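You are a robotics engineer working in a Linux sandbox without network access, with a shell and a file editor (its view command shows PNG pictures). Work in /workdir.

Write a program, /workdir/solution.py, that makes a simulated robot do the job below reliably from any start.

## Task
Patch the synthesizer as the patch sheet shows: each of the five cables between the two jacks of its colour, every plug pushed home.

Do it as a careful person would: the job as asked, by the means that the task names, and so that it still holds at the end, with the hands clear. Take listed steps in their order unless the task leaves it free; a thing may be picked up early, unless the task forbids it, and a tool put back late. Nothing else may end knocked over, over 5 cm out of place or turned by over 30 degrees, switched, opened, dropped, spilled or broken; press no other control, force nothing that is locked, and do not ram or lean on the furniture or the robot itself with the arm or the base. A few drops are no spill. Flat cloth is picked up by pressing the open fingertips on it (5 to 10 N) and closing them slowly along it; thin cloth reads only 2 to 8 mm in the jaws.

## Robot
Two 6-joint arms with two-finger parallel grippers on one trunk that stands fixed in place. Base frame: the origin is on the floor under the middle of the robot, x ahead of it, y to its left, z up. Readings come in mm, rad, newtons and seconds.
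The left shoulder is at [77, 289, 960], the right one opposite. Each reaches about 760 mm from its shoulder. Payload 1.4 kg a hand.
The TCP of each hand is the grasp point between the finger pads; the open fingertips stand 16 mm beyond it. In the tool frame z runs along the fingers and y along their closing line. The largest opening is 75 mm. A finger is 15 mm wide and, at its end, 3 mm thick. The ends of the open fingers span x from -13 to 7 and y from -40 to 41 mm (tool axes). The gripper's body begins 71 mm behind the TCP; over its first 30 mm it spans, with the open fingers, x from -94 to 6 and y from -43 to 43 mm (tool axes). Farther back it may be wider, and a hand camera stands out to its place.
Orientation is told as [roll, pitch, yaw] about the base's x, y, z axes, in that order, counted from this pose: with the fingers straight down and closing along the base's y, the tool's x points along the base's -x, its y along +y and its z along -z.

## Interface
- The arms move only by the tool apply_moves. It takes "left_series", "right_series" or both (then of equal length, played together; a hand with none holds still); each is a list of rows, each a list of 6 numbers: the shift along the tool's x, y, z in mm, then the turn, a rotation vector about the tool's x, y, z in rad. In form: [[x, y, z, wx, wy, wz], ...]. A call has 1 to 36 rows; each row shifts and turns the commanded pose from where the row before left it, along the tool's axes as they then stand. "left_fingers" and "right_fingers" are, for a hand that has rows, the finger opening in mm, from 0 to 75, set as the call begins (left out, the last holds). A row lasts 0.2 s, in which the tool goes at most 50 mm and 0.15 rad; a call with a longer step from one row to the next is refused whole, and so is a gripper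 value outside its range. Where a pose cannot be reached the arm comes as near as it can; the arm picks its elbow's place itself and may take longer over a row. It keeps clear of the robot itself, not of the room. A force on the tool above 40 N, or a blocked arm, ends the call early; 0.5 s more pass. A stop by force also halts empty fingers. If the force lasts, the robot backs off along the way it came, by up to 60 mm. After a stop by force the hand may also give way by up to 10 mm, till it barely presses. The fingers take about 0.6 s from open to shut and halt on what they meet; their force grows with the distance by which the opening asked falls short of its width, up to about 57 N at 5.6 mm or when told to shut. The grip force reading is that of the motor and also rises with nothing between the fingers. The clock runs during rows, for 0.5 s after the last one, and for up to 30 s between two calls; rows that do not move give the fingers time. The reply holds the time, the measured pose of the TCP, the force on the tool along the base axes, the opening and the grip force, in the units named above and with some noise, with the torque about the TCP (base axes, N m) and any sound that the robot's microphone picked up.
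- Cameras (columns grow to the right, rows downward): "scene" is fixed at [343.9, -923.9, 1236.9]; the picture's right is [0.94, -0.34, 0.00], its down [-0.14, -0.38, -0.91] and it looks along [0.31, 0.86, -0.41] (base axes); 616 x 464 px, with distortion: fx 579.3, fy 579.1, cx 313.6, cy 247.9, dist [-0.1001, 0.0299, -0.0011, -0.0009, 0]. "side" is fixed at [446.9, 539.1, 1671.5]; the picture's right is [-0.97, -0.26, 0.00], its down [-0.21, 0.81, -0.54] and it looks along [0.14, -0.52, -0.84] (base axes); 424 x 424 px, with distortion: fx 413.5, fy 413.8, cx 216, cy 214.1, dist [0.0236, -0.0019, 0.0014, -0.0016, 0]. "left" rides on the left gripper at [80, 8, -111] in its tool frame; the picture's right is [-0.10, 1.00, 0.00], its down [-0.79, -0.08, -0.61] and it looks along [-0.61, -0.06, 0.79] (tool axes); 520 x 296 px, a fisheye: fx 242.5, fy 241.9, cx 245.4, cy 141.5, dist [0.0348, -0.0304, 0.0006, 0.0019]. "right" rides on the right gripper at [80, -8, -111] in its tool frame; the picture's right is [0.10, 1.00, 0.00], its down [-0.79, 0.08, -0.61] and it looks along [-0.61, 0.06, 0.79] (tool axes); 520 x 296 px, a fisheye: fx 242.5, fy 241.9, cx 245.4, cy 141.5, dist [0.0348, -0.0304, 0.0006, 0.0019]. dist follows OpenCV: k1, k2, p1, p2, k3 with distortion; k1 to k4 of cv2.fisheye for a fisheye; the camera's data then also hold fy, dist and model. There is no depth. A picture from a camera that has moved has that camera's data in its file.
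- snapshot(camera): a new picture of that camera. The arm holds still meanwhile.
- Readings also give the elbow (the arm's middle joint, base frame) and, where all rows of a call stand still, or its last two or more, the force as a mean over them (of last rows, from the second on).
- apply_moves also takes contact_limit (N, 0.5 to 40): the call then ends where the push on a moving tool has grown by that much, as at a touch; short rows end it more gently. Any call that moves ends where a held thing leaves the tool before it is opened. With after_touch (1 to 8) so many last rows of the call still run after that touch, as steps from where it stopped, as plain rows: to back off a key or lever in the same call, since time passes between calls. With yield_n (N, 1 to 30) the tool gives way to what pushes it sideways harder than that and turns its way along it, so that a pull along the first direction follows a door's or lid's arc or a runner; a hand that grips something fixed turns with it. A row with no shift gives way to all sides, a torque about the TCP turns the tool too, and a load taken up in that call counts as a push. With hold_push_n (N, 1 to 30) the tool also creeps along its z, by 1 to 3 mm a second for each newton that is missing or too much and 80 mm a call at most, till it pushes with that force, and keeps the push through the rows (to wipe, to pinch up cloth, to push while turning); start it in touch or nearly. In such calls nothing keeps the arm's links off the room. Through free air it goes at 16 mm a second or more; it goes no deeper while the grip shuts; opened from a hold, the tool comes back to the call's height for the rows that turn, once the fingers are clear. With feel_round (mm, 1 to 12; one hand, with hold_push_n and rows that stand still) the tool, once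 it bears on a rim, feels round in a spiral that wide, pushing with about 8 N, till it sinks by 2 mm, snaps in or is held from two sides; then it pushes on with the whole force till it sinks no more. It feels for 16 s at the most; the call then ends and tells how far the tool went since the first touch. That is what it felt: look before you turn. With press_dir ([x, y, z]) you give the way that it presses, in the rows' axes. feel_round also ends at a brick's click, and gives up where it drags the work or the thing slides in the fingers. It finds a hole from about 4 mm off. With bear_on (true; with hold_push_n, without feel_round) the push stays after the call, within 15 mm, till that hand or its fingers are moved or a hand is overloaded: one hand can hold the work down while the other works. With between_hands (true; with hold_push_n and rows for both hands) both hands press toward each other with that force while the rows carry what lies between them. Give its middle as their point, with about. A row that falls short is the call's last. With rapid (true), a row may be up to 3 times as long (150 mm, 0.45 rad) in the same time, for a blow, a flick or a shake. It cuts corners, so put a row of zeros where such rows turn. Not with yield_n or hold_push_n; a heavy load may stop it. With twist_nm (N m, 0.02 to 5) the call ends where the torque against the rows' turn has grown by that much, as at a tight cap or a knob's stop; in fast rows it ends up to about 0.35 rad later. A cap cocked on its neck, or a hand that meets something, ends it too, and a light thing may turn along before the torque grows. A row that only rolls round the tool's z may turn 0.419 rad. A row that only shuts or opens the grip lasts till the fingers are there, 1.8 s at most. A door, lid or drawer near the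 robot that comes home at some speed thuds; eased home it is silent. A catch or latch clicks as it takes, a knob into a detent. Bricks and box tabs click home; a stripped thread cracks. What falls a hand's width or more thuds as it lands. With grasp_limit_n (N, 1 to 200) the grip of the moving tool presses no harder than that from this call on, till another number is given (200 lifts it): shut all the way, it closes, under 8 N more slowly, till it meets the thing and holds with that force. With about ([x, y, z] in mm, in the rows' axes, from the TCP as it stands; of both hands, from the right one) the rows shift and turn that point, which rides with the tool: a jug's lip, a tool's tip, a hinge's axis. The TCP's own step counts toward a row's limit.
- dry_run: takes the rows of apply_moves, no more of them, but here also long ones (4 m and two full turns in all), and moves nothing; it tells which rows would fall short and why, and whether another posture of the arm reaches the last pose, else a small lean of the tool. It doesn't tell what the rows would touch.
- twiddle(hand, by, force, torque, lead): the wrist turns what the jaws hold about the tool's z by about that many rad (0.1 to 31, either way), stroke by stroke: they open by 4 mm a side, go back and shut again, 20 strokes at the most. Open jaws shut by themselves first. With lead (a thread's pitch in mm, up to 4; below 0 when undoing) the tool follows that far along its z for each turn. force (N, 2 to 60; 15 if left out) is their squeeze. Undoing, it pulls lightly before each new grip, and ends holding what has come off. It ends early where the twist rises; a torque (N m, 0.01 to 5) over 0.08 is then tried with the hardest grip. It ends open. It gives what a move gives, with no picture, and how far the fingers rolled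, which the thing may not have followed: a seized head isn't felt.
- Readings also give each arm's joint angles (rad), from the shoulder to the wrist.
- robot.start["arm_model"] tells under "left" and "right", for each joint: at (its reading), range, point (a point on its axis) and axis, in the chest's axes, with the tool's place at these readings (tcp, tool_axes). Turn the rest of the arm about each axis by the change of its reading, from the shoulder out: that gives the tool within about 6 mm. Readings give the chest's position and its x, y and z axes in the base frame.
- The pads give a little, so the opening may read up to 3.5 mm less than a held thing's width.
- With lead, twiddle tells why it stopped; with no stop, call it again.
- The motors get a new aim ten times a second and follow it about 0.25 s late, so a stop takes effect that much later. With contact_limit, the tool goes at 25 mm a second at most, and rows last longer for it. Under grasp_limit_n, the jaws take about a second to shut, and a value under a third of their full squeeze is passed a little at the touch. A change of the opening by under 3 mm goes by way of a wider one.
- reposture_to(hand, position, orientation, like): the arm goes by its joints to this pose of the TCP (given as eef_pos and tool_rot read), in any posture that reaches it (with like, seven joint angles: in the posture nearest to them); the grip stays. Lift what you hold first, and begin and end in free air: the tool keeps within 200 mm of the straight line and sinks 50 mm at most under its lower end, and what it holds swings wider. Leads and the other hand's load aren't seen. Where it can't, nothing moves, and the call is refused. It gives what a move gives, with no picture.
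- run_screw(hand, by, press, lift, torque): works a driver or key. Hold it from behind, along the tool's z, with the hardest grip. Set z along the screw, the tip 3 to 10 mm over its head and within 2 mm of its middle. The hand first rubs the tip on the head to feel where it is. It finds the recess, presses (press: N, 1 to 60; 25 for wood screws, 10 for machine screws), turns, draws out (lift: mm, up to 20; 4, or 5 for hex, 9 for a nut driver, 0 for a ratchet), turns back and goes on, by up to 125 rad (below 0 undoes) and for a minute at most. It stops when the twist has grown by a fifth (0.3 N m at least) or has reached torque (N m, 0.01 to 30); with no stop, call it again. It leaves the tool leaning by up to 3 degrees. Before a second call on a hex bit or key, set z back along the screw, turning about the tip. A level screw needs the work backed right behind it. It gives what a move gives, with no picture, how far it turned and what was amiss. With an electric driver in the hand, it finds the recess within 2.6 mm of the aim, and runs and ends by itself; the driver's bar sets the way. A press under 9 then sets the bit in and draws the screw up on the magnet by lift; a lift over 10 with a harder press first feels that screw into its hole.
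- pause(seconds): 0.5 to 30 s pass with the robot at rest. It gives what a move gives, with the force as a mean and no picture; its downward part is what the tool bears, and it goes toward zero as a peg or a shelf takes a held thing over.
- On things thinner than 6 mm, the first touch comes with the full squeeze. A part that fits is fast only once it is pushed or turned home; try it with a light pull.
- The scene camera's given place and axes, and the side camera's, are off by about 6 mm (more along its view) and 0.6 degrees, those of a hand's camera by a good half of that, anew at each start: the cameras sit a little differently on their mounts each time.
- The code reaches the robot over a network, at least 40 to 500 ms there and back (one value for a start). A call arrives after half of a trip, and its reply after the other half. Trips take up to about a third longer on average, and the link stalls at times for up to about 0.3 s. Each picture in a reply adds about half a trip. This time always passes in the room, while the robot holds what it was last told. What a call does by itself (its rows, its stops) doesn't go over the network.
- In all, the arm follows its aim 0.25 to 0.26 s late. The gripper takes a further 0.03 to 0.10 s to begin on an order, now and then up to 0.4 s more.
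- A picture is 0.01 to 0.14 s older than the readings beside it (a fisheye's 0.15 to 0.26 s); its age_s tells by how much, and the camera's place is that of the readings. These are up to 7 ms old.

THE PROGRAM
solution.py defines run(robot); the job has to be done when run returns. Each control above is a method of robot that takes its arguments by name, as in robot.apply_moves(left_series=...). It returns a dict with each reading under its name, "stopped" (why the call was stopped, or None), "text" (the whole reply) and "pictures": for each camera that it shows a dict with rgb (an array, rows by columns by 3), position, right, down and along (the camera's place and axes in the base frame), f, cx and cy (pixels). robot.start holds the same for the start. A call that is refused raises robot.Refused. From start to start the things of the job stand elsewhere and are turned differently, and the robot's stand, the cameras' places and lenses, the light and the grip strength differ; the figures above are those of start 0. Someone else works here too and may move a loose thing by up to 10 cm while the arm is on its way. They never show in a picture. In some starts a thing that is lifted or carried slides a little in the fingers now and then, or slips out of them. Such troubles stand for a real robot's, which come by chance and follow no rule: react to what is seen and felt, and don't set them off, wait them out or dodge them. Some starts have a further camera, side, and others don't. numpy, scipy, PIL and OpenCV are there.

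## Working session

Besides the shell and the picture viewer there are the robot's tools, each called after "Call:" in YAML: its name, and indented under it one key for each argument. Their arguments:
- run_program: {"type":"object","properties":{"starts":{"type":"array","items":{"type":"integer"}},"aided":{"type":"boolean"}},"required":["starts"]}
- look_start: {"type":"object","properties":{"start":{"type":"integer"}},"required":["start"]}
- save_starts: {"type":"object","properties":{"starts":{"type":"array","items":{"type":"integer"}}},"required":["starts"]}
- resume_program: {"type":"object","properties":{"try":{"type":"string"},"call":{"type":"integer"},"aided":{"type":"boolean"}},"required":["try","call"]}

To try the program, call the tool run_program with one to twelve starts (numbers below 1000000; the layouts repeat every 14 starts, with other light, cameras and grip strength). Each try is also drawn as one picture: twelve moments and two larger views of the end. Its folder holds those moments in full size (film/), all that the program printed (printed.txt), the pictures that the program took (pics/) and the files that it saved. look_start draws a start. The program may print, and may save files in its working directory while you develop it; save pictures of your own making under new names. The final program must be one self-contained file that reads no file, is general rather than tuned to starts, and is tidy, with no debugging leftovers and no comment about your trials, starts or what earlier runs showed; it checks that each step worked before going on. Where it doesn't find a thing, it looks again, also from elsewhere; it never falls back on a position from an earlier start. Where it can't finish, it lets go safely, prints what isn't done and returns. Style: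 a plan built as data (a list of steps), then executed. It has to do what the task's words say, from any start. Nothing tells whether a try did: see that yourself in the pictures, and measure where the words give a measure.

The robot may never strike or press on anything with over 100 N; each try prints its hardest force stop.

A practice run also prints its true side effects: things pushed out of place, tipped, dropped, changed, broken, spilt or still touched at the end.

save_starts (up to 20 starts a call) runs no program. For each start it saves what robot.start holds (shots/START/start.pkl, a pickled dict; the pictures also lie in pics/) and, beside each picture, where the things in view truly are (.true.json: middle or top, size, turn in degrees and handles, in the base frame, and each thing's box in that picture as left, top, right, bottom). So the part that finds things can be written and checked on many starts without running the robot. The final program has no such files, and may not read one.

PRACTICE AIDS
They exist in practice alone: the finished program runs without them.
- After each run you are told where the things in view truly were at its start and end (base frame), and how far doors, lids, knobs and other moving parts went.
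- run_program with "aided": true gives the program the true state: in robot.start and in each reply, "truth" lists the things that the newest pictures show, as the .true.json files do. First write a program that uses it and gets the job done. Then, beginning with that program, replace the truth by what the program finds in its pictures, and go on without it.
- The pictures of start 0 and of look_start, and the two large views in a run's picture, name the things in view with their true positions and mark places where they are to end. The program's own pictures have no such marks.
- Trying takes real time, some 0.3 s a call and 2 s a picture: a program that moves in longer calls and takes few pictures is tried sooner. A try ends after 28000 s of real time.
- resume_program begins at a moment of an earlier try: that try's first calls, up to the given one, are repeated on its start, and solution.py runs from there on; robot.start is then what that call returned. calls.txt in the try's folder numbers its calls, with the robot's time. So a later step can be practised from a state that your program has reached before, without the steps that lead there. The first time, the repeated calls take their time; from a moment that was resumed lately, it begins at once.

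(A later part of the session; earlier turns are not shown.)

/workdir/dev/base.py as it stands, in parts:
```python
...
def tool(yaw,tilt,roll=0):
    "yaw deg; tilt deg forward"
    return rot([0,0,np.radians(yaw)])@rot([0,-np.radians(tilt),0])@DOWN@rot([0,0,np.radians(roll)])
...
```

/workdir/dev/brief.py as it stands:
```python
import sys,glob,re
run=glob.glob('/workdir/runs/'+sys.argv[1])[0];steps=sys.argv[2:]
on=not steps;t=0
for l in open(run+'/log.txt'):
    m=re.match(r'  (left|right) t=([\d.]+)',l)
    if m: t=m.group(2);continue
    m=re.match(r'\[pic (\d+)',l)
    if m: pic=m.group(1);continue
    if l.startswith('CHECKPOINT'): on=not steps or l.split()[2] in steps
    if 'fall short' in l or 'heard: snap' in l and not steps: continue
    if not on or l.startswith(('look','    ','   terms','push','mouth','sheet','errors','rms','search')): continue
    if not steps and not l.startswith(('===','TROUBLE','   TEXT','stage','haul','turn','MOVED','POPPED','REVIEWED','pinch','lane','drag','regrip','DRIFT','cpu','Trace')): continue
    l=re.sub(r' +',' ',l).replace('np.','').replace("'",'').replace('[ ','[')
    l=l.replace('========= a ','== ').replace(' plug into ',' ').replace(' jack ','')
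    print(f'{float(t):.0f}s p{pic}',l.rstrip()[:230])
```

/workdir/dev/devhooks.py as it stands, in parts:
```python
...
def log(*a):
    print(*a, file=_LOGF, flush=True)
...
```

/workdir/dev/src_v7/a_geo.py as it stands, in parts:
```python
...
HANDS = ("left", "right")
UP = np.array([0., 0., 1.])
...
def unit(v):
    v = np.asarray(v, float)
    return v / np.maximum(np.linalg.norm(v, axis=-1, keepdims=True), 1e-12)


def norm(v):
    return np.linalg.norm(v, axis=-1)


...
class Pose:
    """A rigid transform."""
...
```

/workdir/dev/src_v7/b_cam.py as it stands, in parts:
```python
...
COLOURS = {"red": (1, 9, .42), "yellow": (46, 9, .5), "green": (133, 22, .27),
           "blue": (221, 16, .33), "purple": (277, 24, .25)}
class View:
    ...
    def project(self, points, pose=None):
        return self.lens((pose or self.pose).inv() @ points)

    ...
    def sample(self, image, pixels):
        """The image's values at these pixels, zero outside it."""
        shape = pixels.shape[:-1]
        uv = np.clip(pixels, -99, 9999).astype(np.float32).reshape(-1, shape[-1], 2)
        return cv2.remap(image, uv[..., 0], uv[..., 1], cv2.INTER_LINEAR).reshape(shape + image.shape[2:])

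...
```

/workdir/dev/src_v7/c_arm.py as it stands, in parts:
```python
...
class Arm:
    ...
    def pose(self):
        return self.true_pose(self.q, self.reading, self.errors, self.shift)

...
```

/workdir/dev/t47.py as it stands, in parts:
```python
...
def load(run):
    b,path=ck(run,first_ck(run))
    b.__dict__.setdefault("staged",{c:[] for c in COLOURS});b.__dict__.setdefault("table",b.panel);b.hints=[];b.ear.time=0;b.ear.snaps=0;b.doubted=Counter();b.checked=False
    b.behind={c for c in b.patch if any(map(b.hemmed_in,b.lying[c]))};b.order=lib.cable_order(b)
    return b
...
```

View /workdir/dev/m.png

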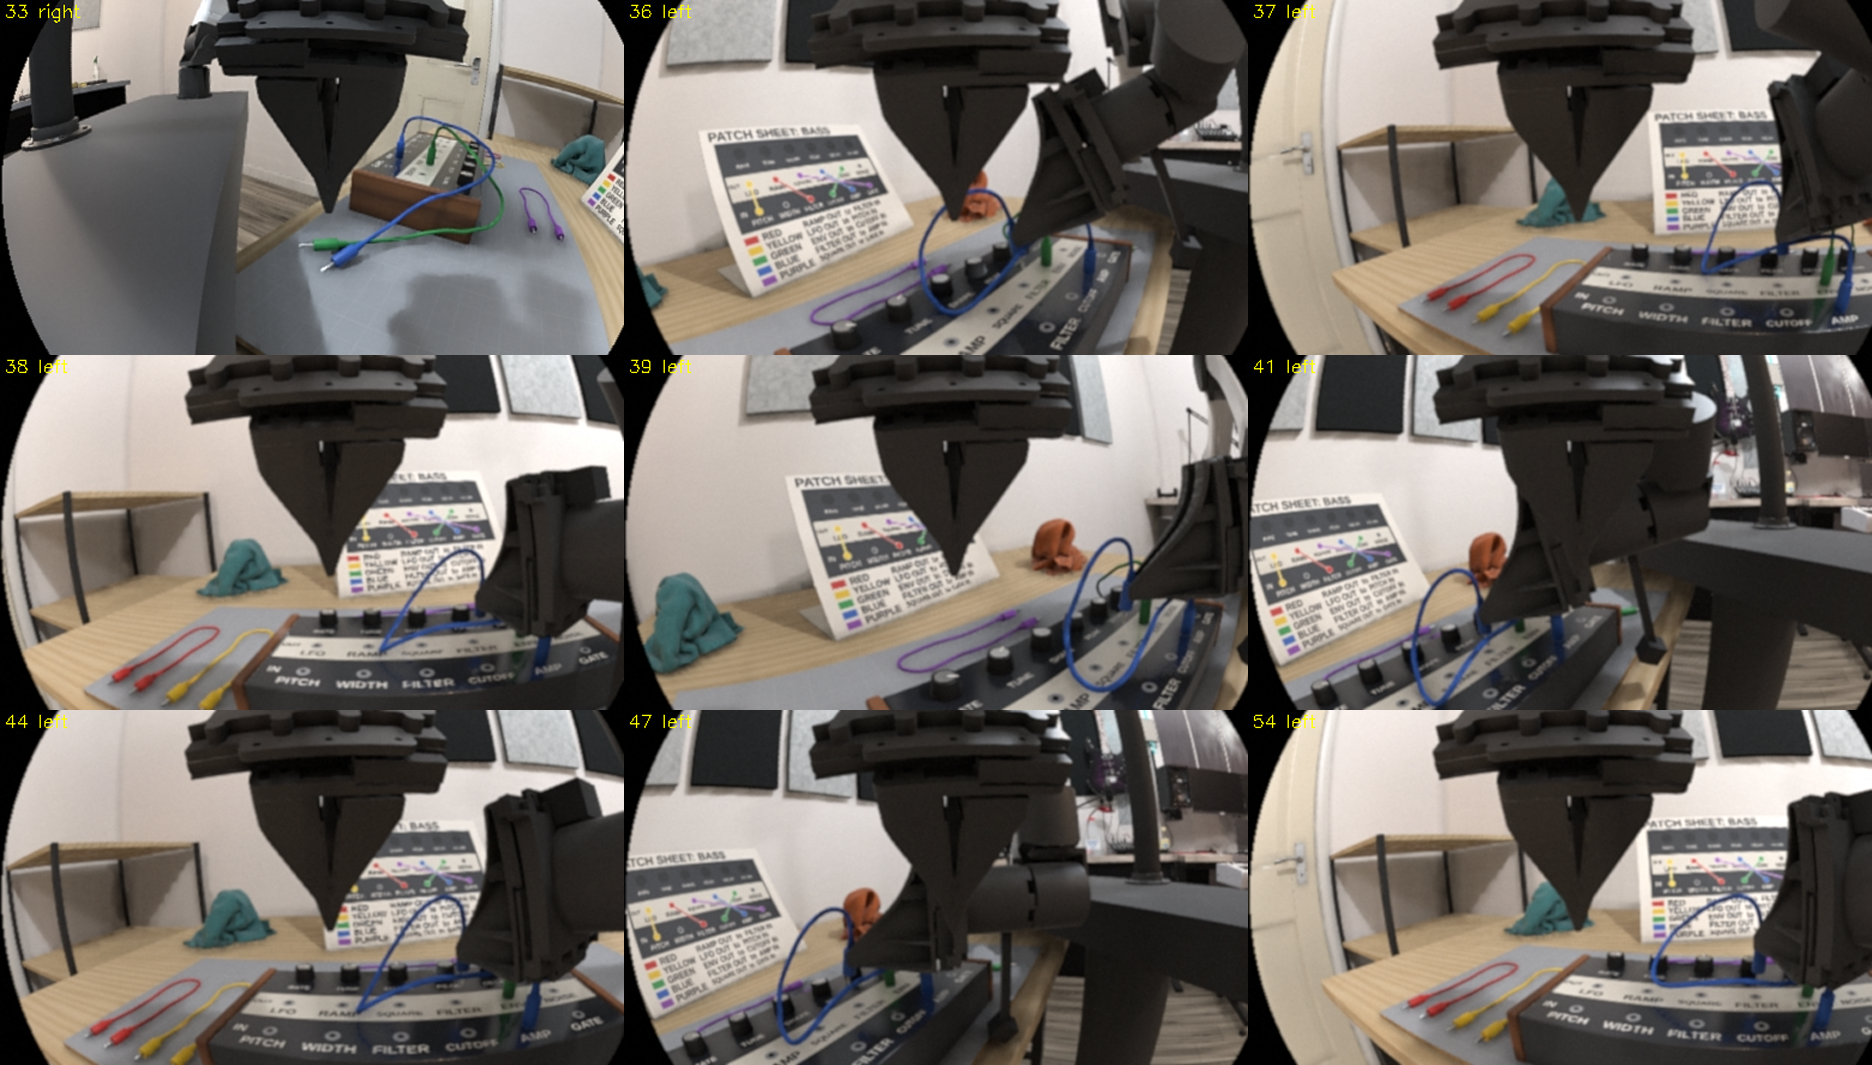

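```bash
cd /workdir; cat dev/holdpics.py; cat src/e_upright.py; python dev/holdpics.py 026_start1016 45 65 66 70 71 75 76 77 78
```

```text
# holdpics.py RUN pic... : crops round the holder's fingertips
from ck import *
run=glob.glob('/workdir/runs/'+sys.argv[1])[0];ims=[]
for n in map(int,sys.argv[3:]):
    v=load(run,n);tool=Pose(*v.d['arms'][HANDS[v.name=='left']]['pose']);c=np.round(v.project(tool@np.array([8,0,14]))).astype(int);h=int(sys.argv[2]);K=180/h
    im=cv2.copyMakeBorder(v.rgb[...,::-1],200,200,200,200,0)[c[1]+200-h:c[1]+200+h,c[0]+200-h:c[0]+200+h]
    im=cv2.resize(im,None,fx=K,fy=K,interpolation=cv2.INTER_CUBIC)[::-1,::-1].copy();cv2.putText(im,f"p{n}",(3,14),0,.5,(0,255,255));ims.append(im)
mont(ims,4,1)


# ---------------------------------------------------------------- measuring an upright plug

class Outline:
    """A picture's part round an upright plug, redrawn to scale with the plug's axis along its columns."""

    RES, HALF = 0.25, 40.
    GRIP_RADIUS, SHAFT_RADIUS = 5.2, 1.5

    def __init__(self, view, colour, frame, expected):
        """The plug's expected pose, and all later ones, are given in this frame."""
        self.view, self.eye, centre = view, frame.inv() @ view.pose.p, expected @ [0, 0, PIN + 4]
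        self.distance, self.along = norm(centre - self.eye), unit(centre - self.eye)
        self.across = unit(np.cross(self.along, expected.R[:, 2]))
        self.up = np.cross(self.across, self.along)
        steps = np.arange(-self.HALF, self.HALF, self.RES)
        points = frame @ (centre + steps[None, :, None] * self.across + steps[:, None, None] * self.up)
        u, v = np.moveaxis(view.project(points).astype(np.float32), -1, 0)
        rgb = cv2.remap(view.rgb.astype(np.float32), u, v, cv2.INTER_CUBIC, borderMode=cv2.BORDER_REPLICATE)
        rgb = cv2.GaussianBlur(2 * rgb - rgb.mean(-1, keepdims=True), (0, 0), .55 * self.distance / view.f[0] / self.RES)
        slopes = [norm(np.gradient(rgb, self.RES, axis=axis)) for axis in (1, 0)]
        self.maps = np.dstack([cv2.remap(view.colour(colour), u, v, cv2.INTER_LINEAR)]
                              + [slope / (slope + 25) for slope in slopes]).astype(np.float32)

    def flat(self, points):
        way = points - self.eye
        return np.stack([way @ self.across, way @ self.up], -1) * (self.distance / (way @ self.along))[:, None]

    def terms(self, tips, backs):
        """For each of these plugs, how well the picture shows its colour, its sides, its lower edge and its pin."""
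        base = self.flat(tips + PIN * backs)
        up = self.flat(tips + (PIN + 1) * backs) - base
        across = unit(up) @ [[0, -1], [1, 0]]
        bulge = abs(self.along @ backs.mean(0)) / np.sqrt(1 - (self.along @ backs.mean(0)) ** 2)

        def read(r, s):
            r, s = np.broadcast_arrays(r, s)
            places = base[:, None] + r.reshape(-1, 1) * across[:, None] + s.reshape(-1, 1) * up[:, None]
            places = ((places + self.HALF) / self.RES).astype(np.float32)
            return np.moveaxis(cv2.remap(self.maps, places[..., 0], places[..., 1], cv2.INTER_LINEAR), -1, 0)

        radius, sides, heights = self.GRIP_RADIUS, np.array([[-1], [1]]), np.arange(1.5, 22, 2.)
        bounded = np.maximum(read(sides * (radius - 2.2), heights)[0] - read(sides * (radius + 2.2), heights)[0], 0)
        flanks = 2 * (read(sides * radius, heights)[1] * np.minimum(1.5 * bounded, 1)).mean(1)
        r = np.linspace(-4, 4, 7)
        rim = -bulge * np.sqrt(radius ** 2 - r ** 2)
        bounded = np.maximum(read(r, rim + 2.2)[0] - read(r, rim - 2.2)[0], 0)
        bottom = (read(r, rim)[2] * np.minimum(1.5 * bounded, 1)).mean(1)
        shaft = np.linspace(1 - PIN, rim.min() - 1.5, 7)
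        pin = read(sides * self.SHAFT_RADIUS, shaft)[1].reshape(len(tips), 2, -1)
        colour = read(np.linspace(-3, 3, 4)[:, None], np.arange(1, 8, 2.))[0].mean(1) - read(r, rim - 3.5)[0].mean(1) / 2
        return np.array([colour, flanks, bottom, np.sqrt(pin[:, 0] * pin[:, 1]).mean(1)])

    def score(self, tips, backs):
        return np.array([.6, 1., .7, .7]) @ self.terms(tips, backs)


def fit_upright(outlines, pose, pivot, spread):
    """The plug's pose that fits the outlines best, and for each whether it shows the plug there.

    The plug is shifted along and turned about the axes of its expected pose by about spread, round a
    point that lies pivot up its axis.
    """
    rng = np.random.default_rng(0)

    def plugs(z):
        shift, tilt = z[:, :3] * spread[:3], z[:, 3:] * spread[3:]
        backs = unit(np.c_[tilt, np.ones(len(z))])
        return pose @ (shift + pivot * (UP - backs)), backs @ pose.R.T

    z = 1.2 * rng.normal(size=(6000, 5))
    for kept in (200, 100, 60, 40, 30, 20, 20, 20):
        value = sum(outline.score(*plugs(z)) for outline in outlines) - .025 * (z * z).sum(1)
        best = z[np.argsort(-value)[:kept]]
        z = np.vstack([best, np.repeat(best, 1000 // kept, 0) + rng.multivariate_normal(
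            np.zeros(5), .5 * np.cov(best.T), 1000 // kept * kept)])
    tip, back = plugs(best.mean(0)[None])
    across = unit(np.cross(back[0], pose.R[:, 0]))
    found = Pose(tip[0], np.array([np.cross(across, back[0]), across, back[0]]).T)
    terms = [outline.terms(tip, back)[:, 0] for outline in outlines]
    log("   terms", *np.round(100 * np.array(terms)))  # DEV
    return found, [colour > .2 and flanks + bottom > .3 for colour, flanks, bottom, _ in terms]
```

View /workdir/dev/m.png

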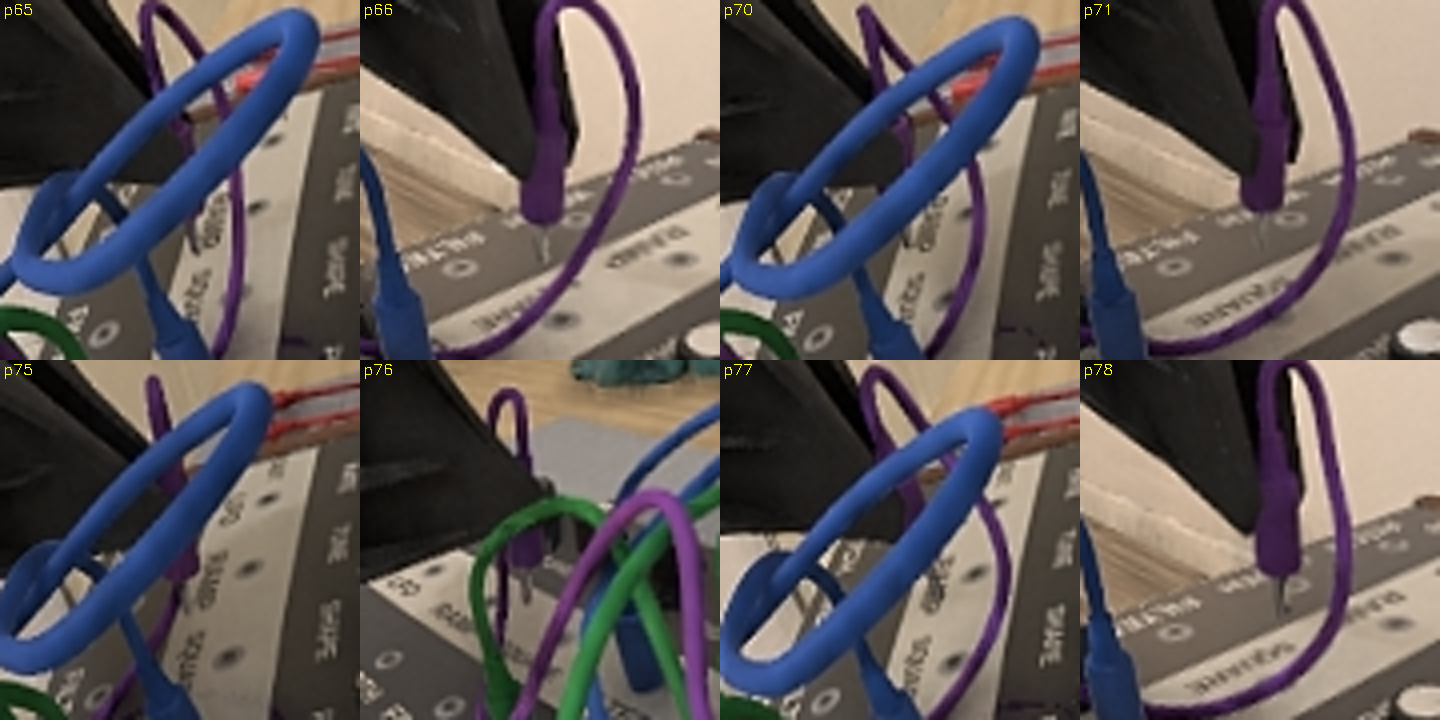

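```bash
cd /workdir/dev; cat ../src/b_cam.py | sed -n 1,130p; cat > hid.py <<'E'
from ck import *
import re
rows=[]
for run in sorted(glob.glob('/workdir/runs/026*')):
    colour=None;terms=None
    for l in open(run+'/log.txt'):
        m=re.match(r'=+ a (\w+) plug',l)
        if m: colour=m.group(1)
        m=re.match(r'\[pic (\d+)',l)
        if m: n=int(m.group(1))
        if l.startswith('   terms'): terms=l.strip().split('] [')[-1]
        m=re.match(r'hold \[(.*?)\] was \[(.*?)\] lean ([\d.-]+)',l)
        if m:
            new,was=(np.array(m.group(i).split(),float) for i in (1,2))
            v=load(run,n);tool=Pose(*v.d['arms'][HANDS[v.name=='left']]['pose'])
            tip=tool@was;across=unit(np.cross(tip-v.pose.p,UP))
            pts=np.array([tip+s*UP+r*across for s in np.arange(10,27,2) for r in np.arange(-6,7,2)])
            others=np.max([v.colour(c) for c in COLOURS if c!=colour],0)
            f=(v.sample(others,v.project(pts))>.4).mean();own=(v.sample(v.colour(colour),v.project(pts))>.4).mean()
            rows.append((f,own,norm(new-was),run[-4:],n,colour,terms))
print(len(rows))
for r in sorted(rows,reverse=True)[:60]: print('%.2f own %.2f dev %.1f'%r[:3],*r[3:])
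print('big dev')
for r in sorted(rows,key=lambda r:-r[2])[:45]: print('%.2f own %.2f dev %.1f'%r[:3],*r[3:])
E
timeout 500 python hid.py
```

```text
# ---------------------------------------------------------------- cameras

# Hue and its tolerance (degrees), and the least saturation, of each cable.
COLOURS = {"red": (1, 9, .42), "yellow": (46, 9, .5), "green": (133, 22, .27),
           "blue": (221, 16, .33), "purple": (277, 24, .25)}


class View:
    """A picture with its lens and its pose in the base frame (axes: right, down, along)."""

    def __init__(self, name, data):
        self.name, self.rgb = name, np.ascontiguousarray(data["rgb"])
        u, _, vt = np.linalg.svd(np.array([data["right"], data["down"], data["along"]], float).T)
        self.given = self.pose = Pose(data["position"], u @ vt)
        self.f = np.array([data["f"], data.get("fy", data["f"])], float)
        self.c = np.array([data["cx"], data["cy"]], float)
        self.k = np.r_[np.array(data.get("dist", []), float), np.zeros(5)]
        self.fisheye = data.get("model") == "fisheye"
        self.size = np.array(self.rgb.shape[1::-1])
        self.colours, self.grey = {}, np.ones(3)
        self.doubt, self.spread = 2.5, .006  # how far off it may be at the panel, and more for each mm from there
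        self.clear = np.ones(self.rgb.shape[:2], np.uint8)
        if self.fisheye:
            pixels = np.stack(np.meshgrid(*map(np.arange, self.size)), -1)
            self.clear[norm((pixels - self.c) / self.f) > 1.07] = 0

    def colour(self, name):
        """How clearly each pixel has this cable's colour, from 0 to 1."""
        if name not in self.colours:
            hue, tolerance, least = COLOURS[name]
            smooth = cv2.GaussianBlur(np.float32(self.rgb / self.grey / 255), (0, 0), 0.6)
            h, s, v = cv2.split(cv2.cvtColor(smooth, cv2.COLOR_RGB2HSV))
            off = abs((h - hue + 180) % 360 - 180) / tolerance
            value = np.clip(2.5 - 2 * off, 0, 1) * np.clip(.5 + (s - least) / .16, 0, 1) * np.clip(s * v / .04 - .7, 0, 1)
            strength = s * v * (value > .2)
            share = strength / (cv2.dilate(strength, np.ones((5, 5))) + 1e-6)
            self.colours[name] = value * np.clip(4 * share - .9, 0, 1)
        return self.colours[name]

    def cable_pixels(self):
        return (sum(self.colour(name) for name in COLOURS) > .4).astype(np.uint8)

    def lens(self, q):
        k = self.k
        if self.fisheye:
            r = np.hypot(q[..., 0], q[..., 1])
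            t = np.arctan2(r, q[..., 2])
            s = np.minimum(t * t, 2.)
            scale = t * (1 + s * (k[0] + s * (k[1] + s * (k[2] + s * k[3])))) / np.maximum(r, 1e-9)
            return q[..., :2] * scale[..., None] * self.f + self.c
        depth = np.maximum(q[..., 2], 1e-3)
        x, y = q[..., 0] / depth, q[..., 1] / depth
        s = np.minimum(x * x + y * y, 1.2)
        m = 1 + s * (k[0] + s * (k[1] + s * k[4]))
        return np.stack([x * m + 2 * k[2] * x * y + k[3] * (s + 2 * x * x),
                         y * m + k[2] * (s + 2 * y * y) + 2 * k[3] * x * y], -1) * self.f + self.c

    def project(self, points, pose=None):
        return self.lens((pose or self.pose).inv() @ points)

    def rays(self, pixels):
        pixels = np.asarray(pixels, float)
        n = (pixels - self.c) / self.f
        for _ in range(10):
            if self.fisheye:
                t = norm(n)[..., None]
                q = np.concatenate([n * np.sinc(t / np.pi), np.cos(t)], -1)
            else:
                q = np.concatenate([n, np.ones_like(n[..., :1])], -1)
            n = n + (pixels - self.lens(q)) / self.f
        return unit(q) @ self.pose.R.T

    def on_level(self, pixels, z):
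        rays = self.rays(pixels)
        return self.pose.p + rays * ((z - self.pose.p[2]) / np.minimum(rays[..., 2], -1e-3))[..., None]

    def sample(self, image, pixels):
        """The image's values at these pixels, zero outside it."""
        shape = pixels.shape[:-1]
        uv = np.clip(pixels, -99, 9999).astype(np.float32).reshape(-1, shape[-1], 2)
        return cv2.remap(image, uv[..., 0], uv[..., 1], cv2.INTER_LINEAR).reshape(shape + image.shape[2:])

    def hide(self, points, margin):
        """Mark what lies behind the hull of these points as not to be used."""
        local = self.pose.inv() @ np.reshape(points, (-1, 3))
        local = local[local[:, 2] > 0.15 * norm(local)]
        if len(local) > 2:
            hull = cv2.convexHull(np.round(np.clip(self.lens(local), -3000, 3000)).astype(np.int32))
            cv2.fillConvexPoly(self.clear, hull, 0)
            cv2.polylines(self.clear, [hull], True, 0, 2 * margin + 1)

    def hide_hand(self, tool, opening, margin):
        for side in (-1, 1):
            corners = finger_corners(side, opening)
            for i in range(len(corners) - 1):
                self.hide(tool @ corners[i:i + 2], margin)
        self.hide(tool @ list(itertools.product((-94, 7), (-64, 0, 64), (-60, -100))), margin)


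def pose_jacobian(view, pose, points):
    """Pixels of the points and their derivatives by Pose.nudged."""
    pixels = view.project(points, pose)
    steps = np.diag([.01, .01, .01, 1e-5, 1e-5, 1e-5])
    return pixels, np.stack([(view.project(points, pose.nudged(s)) - pixels) / s.sum() for s in steps], -1)


# ---------------------------------------------------------------- the synthesizer's panel

PITCH, COLUMNS, ROW_X = 48., 6, {"OUT": 0., "IN": -46.}
JACKS = list(itertools.product(ROW_X, range(COLUMNS)))
PANEL_HEIGHT = 51.5
STRIP = (-25., 16., 156.)
FACE_X, FACE_Y, FACE_RES = (-72., 42.), (-162., 162.), 0.5


def jack_place(jack):
    row, column = jack
    return np.array([ROW_X[row], PITCH * ((COLUMNS - 1) / 2 - column), 0.])


JACK_PLACES = np.array([jack_place(jack) for jack in JACKS])


def plane_grid(x_range, y_range, res, z=0.):
    x, y = np.meshgrid(np.arange(*x_range, res) + res / 2, np.arange(*y_range, res) + res / 2, indexing="ij")
    return np.stack([x, y, np.full_like(x, z)], -1)


def masked_correlation(image, seen, patch, least=0.5):
493
0.73 own 0.03 dev 18.9 1016 77 purple terms [76. 40. 56. 28.]
0.73 own 0.03 dev 18.4 1016 65 purple terms [48. 35. 33. 29.]
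0.68 own 0.02 dev 14.9 1016 70 purple terms [42. 28. 36. 27.]
0.59 own 0.05 dev 6.9 1019 98 red terms [24. 23. 11. 56.]
0.49 own 0.19 dev 4.1 1016 75 purple terms [59. 24. 47. 44.]
0.44 own 0.03 dev 0.2 1021 58 purple  9. 12.  0. 42.]
0.43 own 0.25 dev 5.7 1012 117 red terms [73. 30. 40. 37.]
0.43 own 0.22 dev 3.5 1021 57 purple 80. 44. 34. 52.]
0.43 own 0.14 dev 0.7 1017 68 purple 36. 37.  6. 27.]
0.43 own 0.00 dev 4.1 1012 68 purple terms [ 8. 12.  0. 53.]
0.41 own 0.16 dev 10.5 1017 138 red 47. 16. 37. 48.]
0.41 own 0.00 dev 15.1 1016 113 purple terms [92. 71. 36. 48.]
0.40 own 0.32 dev 4.2 1020 40 green terms [100.  76.  51.  53.]
0.40 own 0.06 dev 4.0 1030 65 blue terms [19. 36. 13. 53.]
0.38 own 0.19 dev 4.0 1012 37 green 42. 26.  6. 47.]
0.35 own 0.00 dev 16.8 1017 136 red terms [ 0.  0.  0. 55.]
0.33 own 0.41 dev 1.1 1020 54 purple 66. 53. 15. 45.]
0.32 own 0.14 dev 3.1 1030 70 blue terms [73. 46. 34. 55.]
0.32 own 0.14 dev 0.9 1034 113 purple 25. 39.  2. 39.]
0.30 own 0.25 dev 0.3 1020 55 purple 37. 48.  2. 44.]
0.29 own 0.14 dev 8.0 1017 149 red terms [42. 12. 51. 22.]
0.27 own 0.29 dev 0.7 1034 115 purple 47. 46. 10. 40.]
0.27 own 0.19 dev 0.7 1034 114 purple 31. 40.  1. 42.]
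0.27 own 0.10 dev 0.7 1019 57 purple 43. 52. 21. 35.]
0.25 own 0.19 dev 0.7 1034 61 purple 33. 40.  4. 39.]
0.25 own 0.16 dev 0.3 1019 62 purple 62. 17. 23. 36.]
0.25 own 0.05 dev 0.7 1017 69 purple terms [22. 15. 30. 35.]
0.24 own 0.46 dev 1.2 1034 60 purple 86. 52. 19. 28.]
0.22 own 0.33 dev 6.2 1016 57 purple terms [100.  62.  66.  71.]
0.22 own 0.08 dev 2.2 1016 39 blue terms [40. 25.  2. 54.]
0.21 own 0.30 dev 2.9 1012 38 green 57. 26.  2. 56.]
0.21 own 0.19 dev 5.4 1016 34 blue terms [87. 38. 41. 66.]
0.19 own 0.59 dev 0.7 1020 53 purple 97. 48. 31. 34.]
0.17 own 0.17 dev 3.3 1019 61 purple 90. 23. 32. 47.]
0.17 own 0.06 dev 12.2 1021 63 purple terms [100.  77.  67.  66.]
0.14 own 0.27 dev 0.2 1034 62 purple 55. 44. 11. 44.]
0.14 own 0.24 dev 2.7 1016 138 red 47. 31. 15. 42.]
0.13 own 0.49 dev 1.0 1034 112 purple 90. 56. 16. 23.]
0.13 own 0.46 dev 1.2 1017 153 red 93. 45. 43. 27.]
0.13 own 0.38 dev 1.8 1034 47 green terms [98. 41. 46. 43.]
0.11 own 0.48 dev 5.4 1019 42 blue terms [100.  61.  65.  60.]
0.11 own 0.17 dev 3.5 1020 90 red 56. 69. 23. 34.]
0.10 own 0.44 dev 6.8 1019 48 green terms [100.  64.  48.  48.]
0.10 own 0.24 dev 3.0 1017 139 red 36.  4.  5. 31.]
0.08 own 0.75 dev 1.0 1030 90 green 94. 79. 53. 45.]
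0.08 own 0.57 dev 1.1 1017 154 red 100.  51.  45.  19.]
0.08 own 0.51 dev 1.3 1012 58 green 79. 52. 33. 49.]
0.08 own 0.49 dev 0.5 1012 47 blue 100.  74.  68.  54.]
0.08 own 0.38 dev 3.7 1017 151 red 81. 42. 53. 22.]
0.08 own 0.35 dev 9.6 1009 56 purple terms [ 99. 123.  33.  36.]
0.08 own 0.33 dev 1.2 1016 130 yellow terms [99. 75. 63. 39.]
0.08 own 0.21 dev 1.0 1019 59 purple 100. 111.  64.  35.]
0.06 own 0.67 dev 1.2 1017 152 red 100.  52.  44.  18.]
0.06 own 0.54 dev 2.8 1030 54 blue 77. 85. 43. 23.]
0.06 own 0.52 dev 4.2 1030 86 green terms [100.  60.  58.  46.]
0.06 own 0.52 dev 0.6 1012 61 green 85. 64. 29. 41.]
0.06 own 0.48 dev 0.8 1012 59 green 89. 62. 35. 45.]
0.06 own 0.29 dev 1.8 1030 38 blue 29. 15. 36. 13.]
0.05 own 0.57 dev 4.3 1030 79 green terms [100.  68.  57.  41.]
0.05 own 0.32 dev 8.4 1012 66 purple terms [97. 62. 34. 51.]
big dev
0.73 own 0.03 dev 18.9 1016 77 purple terms [76. 40. 56. 28.]
0.00 own 0.35 dev 18.5 1016 112 purple 99. 97. 53. 60.]
0.73 own 0.03 dev 18.4 1016 65 purple terms [48. 35. 33. 29.]
0.35 own 0.00 dev 16.8 1017 136 red terms [ 0.  0.  0. 55.]
0.41 own 0.00 dev 15.1 1016 113 purple terms [92. 71. 36. 48.]
0.68 own 0.02 dev 14.9 1016 70 purple terms [42. 28. 36. 27.]
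0.02 own 0.52 dev 12.7 1008 70 purple terms [99. 99. 63. 68.]
0.00 own 0.40 dev 12.5 1009 49 green terms [100.  87.  45.  34.]
0.17 own 0.06 dev 12.2 1021 63 purple terms [100.  77.  67.  66.]
0.00 own 0.70 dev 11.6 1030 51 blue terms [100.  85.  59.  55.]
0.00 own 0.35 dev 11.2 1016 109 purple terms [ 84. 115.  47.  63.]
0.00 own 0.49 dev 11.0 1016 165 red terms [100.  94.  65.  46.]
0.00 own 0.62 dev 10.7 1021 76 yellow terms [100.  96.  44.  37.]
0.41 own 0.16 dev 10.5 1017 138 red 47. 16. 37. 48.]
0.02 own 0.40 dev 10.3 1021 43 blue terms [100. 106.  73.  70.]
0.00 own 0.02 dev 10.2 1019 56 purple terms [95. 89. 49. 42.]
0.00 own 0.41 dev 10.0 1034 179 red terms [100.  99.  65.  41.]
0.08 own 0.35 dev 9.6 1009 56 purple terms [ 99. 123.  33.  36.]
0.00 own 0.68 dev 9.1 1008 83 yellow terms [100.  84.  51.  43.]
0.00 own 0.59 dev 9.1 1009 79 yellow terms [100.  80.  46.  35.]
0.00 own 0.62 dev 9.1 1019 74 yellow terms [100.  88.  55.  40.]
0.00 own 0.75 dev 9.0 1014 147 yellow terms [100.  89.  48.  43.]
0.00 own 0.57 dev 8.8 1021 70 yellow terms [100.  88.  62.  51.]
0.00 own 0.44 dev 8.7 1016 82 purple terms [92. 91. 37. 50.]
0.00 own 0.51 dev 8.7 1016 114 purple  84. 125.  41.  45.]
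0.00 own 0.11 dev 8.5 1017 67 purple terms [85. 77. 45. 18.]
0.05 own 0.32 dev 8.4 1012 66 purple terms [97. 62. 34. 51.]
0.03 own 0.41 dev 8.4 1009 156 red terms [99. 88. 51. 24.]
0.03 own 0.51 dev 8.3 1017 59 green terms [100.  69.  36.  34.]
0.00 own 0.30 dev 8.1 1034 23 green terms [ 99. 117.  51.  67.]
0.29 own 0.14 dev 8.0 1017 149 red terms [42. 12. 51. 22.]
0.00 own 0.65 dev 8.0 1019 80 yellow terms [100. 101.  57.  32.]
0.00 own 0.44 dev 7.7 1012 125 red terms [97. 67. 40. 41.]
0.00 own 0.63 dev 7.4 1017 98 yellow terms [100.  86.  53.  49.]
0.00 own 0.62 dev 7.3 1017 150 red 100.  32.  64.  70.]
0.00 own 0.59 dev 7.1 1017 106 yellow terms [100.  83.  59.  37.]
0.02 own 0.29 dev 7.0 1030 44 blue terms [76. 36. 53. 18.]
0.59 own 0.05 dev 6.9 1019 98 red terms [24. 23. 11. 56.]
0.00 own 0.38 dev 6.8 1017 38 green terms [98. 81. 55. 62.]
0.00 own 0.63 dev 6.8 1009 110 red terms [100.  61.  46.  28.]
0.00 own 0.27 dev 6.8 1016 40 blue terms [100.  94.  67.  50.]
0.10 own 0.44 dev 6.8 1019 48 green terms [100.  64.  48.  48.]
0.00 own 0.57 dev 6.7 1012 57 green terms [94. 72. 40. 53.]
0.00 own 0.35 dev 6.5 1009 36 blue terms [100.  81.  62.  33.]
0.00 own 0.67 dev 6.4 1034 144 red terms [99. 63. 47. 20.]
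```

```bash
cd /workdir; for s in 1008 1012 1017 1019 1021 1034 1020; do echo "#### $s"; python dev/brief.py 026_start$s | grep -v regrip | cut -c1-150 | awk '!(/no free way/ && c++>3)' | head -48; done
```

```text
#### 1008
111s p18 ========= the purple cable out from behind the synthesizer
111s p18 haul left at [26.1 446.2 -54.5] heading 15 rise 0 roll 0 lean 100 room 44 other [7.9 513.8] cost 20.1
138s p20 haul right at [-53.9 -537.8 -54.5] heading 15 rise 0 roll 0 lean 140 room 27 other [-72.1 -470.2] cost 9.3
138s p20 haul right at [-53.9 -537.8 -54.5] heading 15 rise 0 roll 0 lean 140 room 27 other [-72.1 -470.2] cost 9.3
155s p22 drag left from [179.4 90.6 -51.5] to [140.8 165.3 -51.5] tilt 50 roll 15 upright 0.3
171s p22 ========= the purple cable out from behind the synthesizer
171s p22 haul left at [26.1 446.2 -54.5] heading 15 rise 0 roll 0 lean 100 room 44 other [7.9 513.8] cost 20.1
197s p24 haul right at [-53.9 -537.8 -54.5] heading 15 rise 0 roll 0 lean 140 room 27 other [-72.1 -470.2] cost 9.3
197s p24 haul left at [12. -72. 6.] heading 90 rise 0 roll 0 lean -40 room 13 other [-58. -72.] cost 11.7
197s p24 haul right at [-53.9 -537.8 -54.5] heading 15 rise 0 roll 0 lean 140 room 27 other [-72.1 -470.2] cost 9.3
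220s p26 pinch left at [148.6 172.2 -51.5] tilt 36 yaw -20 cost 1.8 room 11
220s p26 lane [array([12., -72.]), array([-58., -72.])] heading 90 yaw -13
264s p28 ========= the purple cable out from behind the synthesizer
264s p28 haul left at [26.1 446.2 -54.5] heading 15 rise 0 roll 0 lean 100 room 44 other [7.9 513.8] cost 20.1
284s p30 haul left at [-63. 445. -54.5] heading -0 rise 0 roll 0 lean 80 room 35 other [-63. 515.] cost 20.8
284s p30 haul right at [-53.9 -537.8 -54.5] heading 15 rise 0 roll 0 lean 90 room 49 other [-72.1 -470.2] cost 9.3
284s p30 haul left at [-3. 445. -45.8] heading -0 rise 30 roll 0 lean 65 room 56 other [-3. 515.] cost 21.2
284s p30 haul right at [-0.5 -510.3 -54.5] heading -30 rise 0 roll 0 lean 110 room 46 other [34.5 -449.7] cost 9.2
345s p31 ========= the purple cable out from behind the synthesizer
345s p31 haul left at [26.1 446.2 -54.5] heading 15 rise 0 roll 0 lean 100 room 44 other [7.9 513.8] cost 20.1
357s p33 == green OUT5
442s p40 == blue IN5
524s p47 == blue OUT4
607s p54 == green IN4
686s p60 == purple IN6
782s p66 == purple OUT3
880s p72 == yellow OUT1
972s p79 == yellow IN1
1085s p88 == red OUT2
1171s p94 == red IN3
1251s p100 == look at all plugs
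1277s p104 REVIEWED [] {(IN, 0): float64(-0.06100711327189856), (IN, 2): float64(0.837553884145791), (IN, 3): float64(-0.44369138273145836), (IN, 4): 
1285s p104 cpu 231.72056150900002
#### 1012
118s p18 ========= the purple cable out from behind the synthesizer
118s p18 haul left at [-53.9 446.2 -54.5] heading 15 rise 0 roll 0 lean 100 room 44 other [-72.1 513.8] cost 18.5
145s p20 haul right at [-23. -515. -54.5] heading -0 rise 0 roll 0 lean 140 room 13 other [-23. -445.] cost 9.4
145s p20 haul right at [-0.5 -510.3 -54.5] heading -30 rise 0 roll 0 lean 130 room 36 other [34.5 -449.7] cost 9.2
161s p22 drag left from [182.4 92. -51.5] to [125.1 224.1 -51.5] tilt 45 roll 38 upright 0.3
178s p22 ========= the purple cable out from behind the synthesizer
178s p22 haul left at [-53.9 446.2 -54.5] heading 15 rise 0 roll 0 lean 100 room 44 other [-72.1 513.8] cost 18.5
205s p24 haul left at [12. -72. 6.] heading 90 rise 0 roll 0 lean -40 room 13 other [-58. -72.] cost 10.5
205s p24 haul right at [-23. -515. -54.5] heading -0 rise 0 roll 0 lean 140 room 13 other [-23. -445.] cost 9.4
225s p26 pinch left at [127.9 226.1 -51.5] tilt 32 yaw 11 cost 1.2 room 15
225s p26 lane [array([-58., 72.]), array([12., 72.])] heading -90 yaw -6
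265s p26 ========= the purple cable out from behind the synthesizer
265s p26 haul left at [-53.9 446.2 -54.5] heading 15 rise 0 roll 0 lean 100 room 44 other [-72.1 513.8] cost 18.5
281s p28 haul left at [-53.9 446.2 -54.5] heading 15 rise 0 roll 0 lean 120 room 36 other [-72.1 513.8] cost 18.5
281s p28 haul right at [-20.5 -510.3 -49.9] heading -30 rise 20 roll 0 lean 80 room 55 other [14.5 -449.7] cost 9.9
281s p28 haul left at [-53.9 446.2 -54.5] heading 15 rise 0 roll 0 lean 100 room 44 other [-72.1 513.8] cost 18.5
281s p28 haul right at [-3. -515. -36.2] heading -0 rise 60 roll 30 lean -60 room 16 other [-3. -445.] cost 12.4
349s p29 ========= the purple cable out from behind the synthesizer
349s p29 haul left at [-53.9 446.2 -54.5] heading 15 rise 0 roll 0 lean 100 room 44 other [-72.1 513.8] cost 18.5
369s p32 == green OUT5
504s p41 == blue IN5
597s p47 == blue OUT4
694s p53 == green IN4
792s p61 == purple IN6
931s p72 TROUBLE the right arm cannot reach its way
942s p72 == purple IN6
1006s p76 == purple OUT3
1093s p85  TEXT [stopped in row 7 (right hand): the force on the tool passed its limit at 40 N (the readings are from after the stop); the commanded p
1104s p85 TROUBLE the plugs body is not in the jaws (they read 0.0 mm)
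1110s p85 == purple OUT3
1256s p91 == yellow OUT1
1355s p98 == yellow IN1
1400s p101 TROUBLE the plugs body is not in the jaws (they read 0.0 mm)
1405s p101 == yellow IN1
1452s p104 TROUBLE the plugs body is not in the jaws (they read 0.0 mm)
1457s p104 == yellow IN1
1504s p107 TROUBLE the plugs body is not in the jaws (they read 0.0 mm)
1509s p107 == yellow IN1
1556s p110 TROUBLE the plugs body is not in the jaws (they read 0.0 mm)
1561s p110 == yellow IN1
1608s p113 TROUBLE the plugs body is not in the jaws (they read 0.0 mm)
1613s p113 == red OUT2
1714s p121 == red IN3
1813s p128 == yellow IN1
1856s p131  TEXT [stopped in row 5 (left hand): the held thing left the tool; the commanded pose is now the measured one]
1859s p131 TROUBLE the left arm was stopped: stopped in row 5 (left hand): the held thing left the tool; the commanded pose is now the measured one
1871s p131 == yellow IN1
1979s p138 == look at all plugs
#### 1017
93s p18 ========= the purple cable out from behind the synthesizer
93s p18 haul left at [-53.9 422.2 -54.5] heading 15 rise 0 roll 0 lean 100 room 39 other [-72.1 489.8] cost 19.2
115s p20 haul right at [-0.5 -510.3 -54.5] heading -30 rise 0 roll 0 lean 120 room 42 other [34.5 -449.7] cost 9.2
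115s p20 haul right at [-23. -515. -54.5] heading -0 rise 0 roll 0 lean 140 room 13 other [-23. -445.] cost 9.4
135s p22 drag left from [181.2 91.5 -51.5] to [134.7 195.6 -51.5] tilt 45 roll 38 upright 0.3
150s p22 ========= the purple cable out from behind the synthesizer
150s p22 haul left at [-53.9 422.2 -54.5] heading 15 rise 0 roll 0 lean 100 room 39 other [-72.1 489.8] cost 19.2
172s p24 haul left at [12. -72. 6.] heading 90 rise 0 roll 0 lean -40 room 13 other [-58. -72.] cost 11.7
172s p24 haul right at [-23. -515. -54.5] heading -0 rise 0 roll 0 lean 140 room 13 other [-23. -445.] cost 9.4
193s p26 pinch left at [139.8 199.9 -51.5] tilt 32 yaw -6 cost 1.6 room 14
193s p26 lane [array([-58., 72.]), array([12., 72.])] heading -90 yaw -6
228s p28 ========= the purple cable out from behind the synthesizer
228s p28 haul left at [-53.9 422.2 -54.5] heading 15 rise 0 roll 0 lean 100 room 39 other [-72.1 489.8] cost 19.2
242s p30 haul left at [-53.9 422.2 -54.5] heading 15 rise 0 roll 0 lean 110 room 37 other [-72.1 489.8] cost 19.2
242s p30 haul right at [-0.5 -510.3 -45.8] heading -30 rise 30 roll 0 lean 75 room 58 other [34.5 -449.7] cost 10.2
242s p30 haul left at [-53.9 422.2 -54.5] heading 15 rise 0 roll 0 lean 100 room 39 other [-72.1 489.8] cost 19.2
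242s p30 haul right at [-32.1 -513.8 -49.9] heading -15 rise 20 roll 0 lean 80 room 55 other [-13.9 -446.2] cost 10.1
300s p31 ========= the purple cable out from behind the synthesizer
300s p31 haul left at [-53.9 422.2 -54.5] heading 15 rise 0 roll 0 lean 100 room 39 other [-72.1 489.8] cost 19.2
318s p34 == green OUT5
396s p40 == blue IN5
471s p47 == blue OUT4
558s p55 == green IN4
638s p62 == purple IN6
817s p73 == purple OUT3
851s p76  TEXT [heard: pop]
865s p76 TROUBLE the plug has slipped
900s p80 POPPED [(IN, 5)] {(IN, 3): float64(-0.9360676912857571), (IN, 4): float64(0.08820713899774546), (IN, 5): 99.0, (OUT, 3): float64(0.9434458567
900s p80 == purple OUT3
956s p84 TROUBLE the plugs body is not in the jaws (they read 0.0 mm)
961s p84 == purple OUT3
1003s p87 TROUBLE the plugs body is not in the jaws (they read 6.5 mm)
1008s p87 == purple IN6
1028s p90 TROUBLE the plug does not stand in its
1035s p90 == purple IN6
1075s p94  TEXT [stopped in row 6 (left hand): the held thing left the tool; the commanded pose is now the measured one]
1077s p94 TROUBLE the left arm was stopped: stopped in row 6 (left hand): the held thing left the tool; the commanded pose is now the measured one
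1086s p94 == yellow OUT1
1169s p102 == yellow IN1
1238s p108 == purple OUT3
1370s p115 == purple IN6
1420s p118 TROUBLE the plugs body is not in the jaws (they read 0.0 mm)
1426s p118 == purple IN6
1537s p124 == red OUT2
1634s p132 == red IN3
1785s p142 TROUBLE the plug does not go home
1791s p142 == red IN3
1811s p145 TROUBLE the plug does not stand in its
#### 1019
86s p18 ========= the purple cable out from behind the synthesizer
86s p18 haul left at [-63. 445. -54.5] heading -0 rise 0 roll 0 lean 100 room 43 other [-63. 515.] cost 18.6
106s p20 haul right at [-40.5 -510.3 -54.5] heading -30 rise 0 roll 0 lean 110 room 46 other [-5.5 -449.7] cost 9.4
106s p20 haul right at [-40.5 -510.3 -54.5] heading -30 rise 0 roll 0 lean 110 room 46 other [-5.5 -449.7] cost 9.4
176s p23 ========= the purple cable out from behind the synthesizer
176s p23 haul left at [-63. 445. -54.5] heading -0 rise 0 roll 0 lean 100 room 43 other [-63. 515.] cost 18.6
190s p25 == green OUT5
262s p32 == blue IN5
336s p38 == blue OUT4
406s p44 == green IN4
499s p52 == purple IN6
663s p62 == purple OUT3
754s p70 == yellow OUT1
832s p76 == yellow IN1
903s p82 == red OUT2
1007s p90 == red IN3
1013s p91 DRIFT (float64(126.15855332693798), float64(16.686683465770802)) 6
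1170s p102 == look at all plugs
1204s p107 REVIEWED [] {(IN, 0): float64(-0.4062505753922778), (IN, 2): float64(0.6085177757754536), (IN, 3): float64(-2.441693024938445), (IN, 4): fl
1209s p107 cpu 203.63700114300002
#### 1021
103s p18 ========= the purple cable out from behind the synthesizer
103s p18 haul left at [34.5 449.7 -54.5] heading 30 rise 0 roll 0 lean 100 room 46 other [-0.5 510.3] cost 20.1
133s p21 haul right at [-0.5 -510.3 -54.5] heading -30 rise 0 roll 0 lean 130 room 36 other [34.5 -449.7] cost 9.2
133s p21 haul right at [-0.5 -510.3 -54.5] heading -30 rise 0 roll 0 lean 130 room 36 other [34.5 -449.7] cost 9.2
195s p22 ========= the purple cable out from behind the synthesizer
195s p22 haul left at [34.5 449.7 -54.5] heading 30 rise 0 roll 0 lean 100 room 46 other [-0.5 510.3] cost 20.1
210s p24 == green OUT5
318s p32 == blue IN5
403s p39 == blue OUT4
487s p45 == green IN4
576s p51 == purple IN6
681s p58 == purple OUT3
779s p66 == yellow OUT1
866s p72 == yellow IN1
948s p78 == red OUT2
1045s p85 == red IN3
1135s p91 == look at all plugs
1167s p95 REVIEWED [] {(IN, 0): float64(0.23618350936828847), (IN, 2): float64(0.03151402511275592), (IN, 3): float64(-2.1618086766932265), (IN, 4): f
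1174s p95 cpu 182.038593641
#### 1034
69s p13 DRIFT (float64(6.02059110995645), float64(1.6642653268447263)) 37
105s p18 ========= the purple cable out from behind the synthesizer
105s p18 == green OUT5
233s p25 == blue IN5
362s p33 == blue OUT4
455s p40 == green IN4
630s p50 == purple IN6
660s p53 haul right at [-47.7 -312.7 -27.2] heading -45 rise 60 roll 0 lean 70 room 58 other [1.7 -263.3] cost 10.7
660s p53 haul right at [-47.7 -312.7 -27.2] heading -45 rise 60 roll 0 lean 70 room 58 other [1.7 -263.3] cost 10.7
735s p54 == purple IN6
870s p62 == purple OUT3
1062s p83 TROUBLE the right arm finds no free way
1071s p83 == purple OUT3
1294s p106 haul right at [-47.7 -312.7 -27.2] heading -45 rise 60 roll 0 lean 60 room 64 other [1.7 -263.3] cost 10.7
1294s p106  TEXT [heard: pop]
1325s p106 == purple IN6
1425s p115 == purple OUT3
1456s p118 TROUBLE the plugs body is not in the jaws (they read 0.0 mm)
1462s p118 == purple OUT3
1602s p124 == yellow OUT1
1715s p132 == yellow IN1
1833s p140 == red OUT2
1996s p152 TROUBLE the left arm cannot reach its way
2002s p152 == red IN3
2059s p158 TROUBLE the plugs body is not in the jaws (they read 0.0 mm)
2064s p158 == red IN3
2108s p162 TROUBLE the right arm finds no free way
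2108s p162 == red IN3
2144s p165 TROUBLE the plugs body is not in the jaws (they read 0.0 mm)
2148s p165 == red IN3
2205s p168 haul right at [-27.7 311.3 -40.9] heading -45 rise 20 roll 0 lean 60 room 28 other [21.7 360.7] cost 5.6
2216s p168  TEXT [heard: pop]
2249s p168 == red OUT2
2281s p171 DRIFT (float64(42.6477752278767), float64(7.945320043784819)) 6
2359s p175 == red IN3
2455s p181 == look at all plugs
2504s p187 REVIEWED [] {(IN, 0): float64(1.3318906731643665), (IN, 2): float64(-0.8291732553544762), (IN, 3): float64(0.2928362637924238), (IN, 4): fl
2509s p187 cpu 442.69460834899996
#### 1020
100s p18 ========= the purple cable out from behind the synthesizer
100s p18 == green OUT5
223s p24 == blue IN5
342s p30 == blue OUT4
438s p36 == green IN4
581s p43 == purple IN6
610s p46 haul right at [-47.7 -312.7 -27.2] heading -45 rise 60 roll 0 lean 70 room 58 other [1.7 -263.3] cost 10.7
610s p46 haul right at [-47.7 -312.7 -27.2] heading -45 rise 60 roll 0 lean 70 room 58 other [1.7 -263.3] cost 10.7
682s p47 == purple IN6
833s p55 == purple OUT3
1001s p65 == yellow OUT1
1092s p73 == yellow IN1
1183s p79  TEXT ["right hand out of reach, approached as far as the arm can: row 1 (row 1: the arm would meet the robots body; short by 14.0 mm and 0.
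1184s p79 TROUBLE the right arm was stopped: out of reach
1193s p79 == yellow IN1
1219s p81 == red OUT2
1316s p89  TEXT [the right forearm leant on something, up to 10 N]
1408s p93 == red IN3
1427s p96 stage right at [37. 312. -35.9] heading -105 rise -35 roll 0 lean -120 room 60 cost 5.9
1455s p96 TROUBLE the right arm finds no free way
1455s p96 == red IN3
1468s p98 stage right at [37. 312. -35.9] heading -105 rise -35 roll 0 lean -120 room 60 cost 5.9
1494s p98 TROUBLE the right arm finds no free way
1494s p98 == red IN3
1507s p100 stage right at [37. 312. -35.9] heading -105 rise -35 roll 0 lean -120 room 60 cost 5.9
1535s p100 TROUBLE the right arm finds no free way
1535s p100 == red IN3
1548s p102 stage right at [37. 312. -35.9] heading -105 rise -35 roll 0 lean -120 room 60 cost 5.9
1573s p102 TROUBLE the right arm finds no free way
1573s p102 == red IN3
1586s p104 stage right at [37. 312. -35.9] heading -105 rise -35 roll 0 lean -120 room 60 cost 5.9
1614s p104 == red IN3
1627s p106 stage right at [37. 312. -35.9] heading -105 rise -35 roll 0 lean -120 room 60 cost 5.9
1657s p106 == red IN3
1669s p108 stage right at [37. 312. -35.9] heading -105 rise -35 roll 0 lean -120 room 60 cost 5.9
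1698s p108 == red IN3
1711s p110 stage right at [37. 312. -35.9] heading -105 rise -35 roll 0 lean -120 room 60 cost 5.9
1740s p110 == red IN3
1753s p112 stage right at [37. 312. -35.9] heading -105 rise -35 roll 0 lean -120 room 60 cost 5.9
1783s p112 == red IN3
1795s p114 stage right at [37. 312. -35.9] heading -105 rise -35 roll 0 lean -120 room 60 cost 5.9
1824s p114 == red IN3
1837s p116 stage right at [37. 312. -35.9] heading -105 rise -35 roll 0 lean -120 room 60 cost 5.9
1863s p116 == red IN3
1875s p118 stage right at [37. 312. -35.9] heading -105 rise -35 roll 0 lean -120 room 60 cost 5.9
1899s p118 == red IN3
1911s p120 stage right at [37. 312. -35.9] heading -105 rise -35 roll 0 lean -120 room 60 cost 5.9
1933s p120 == red IN3
```

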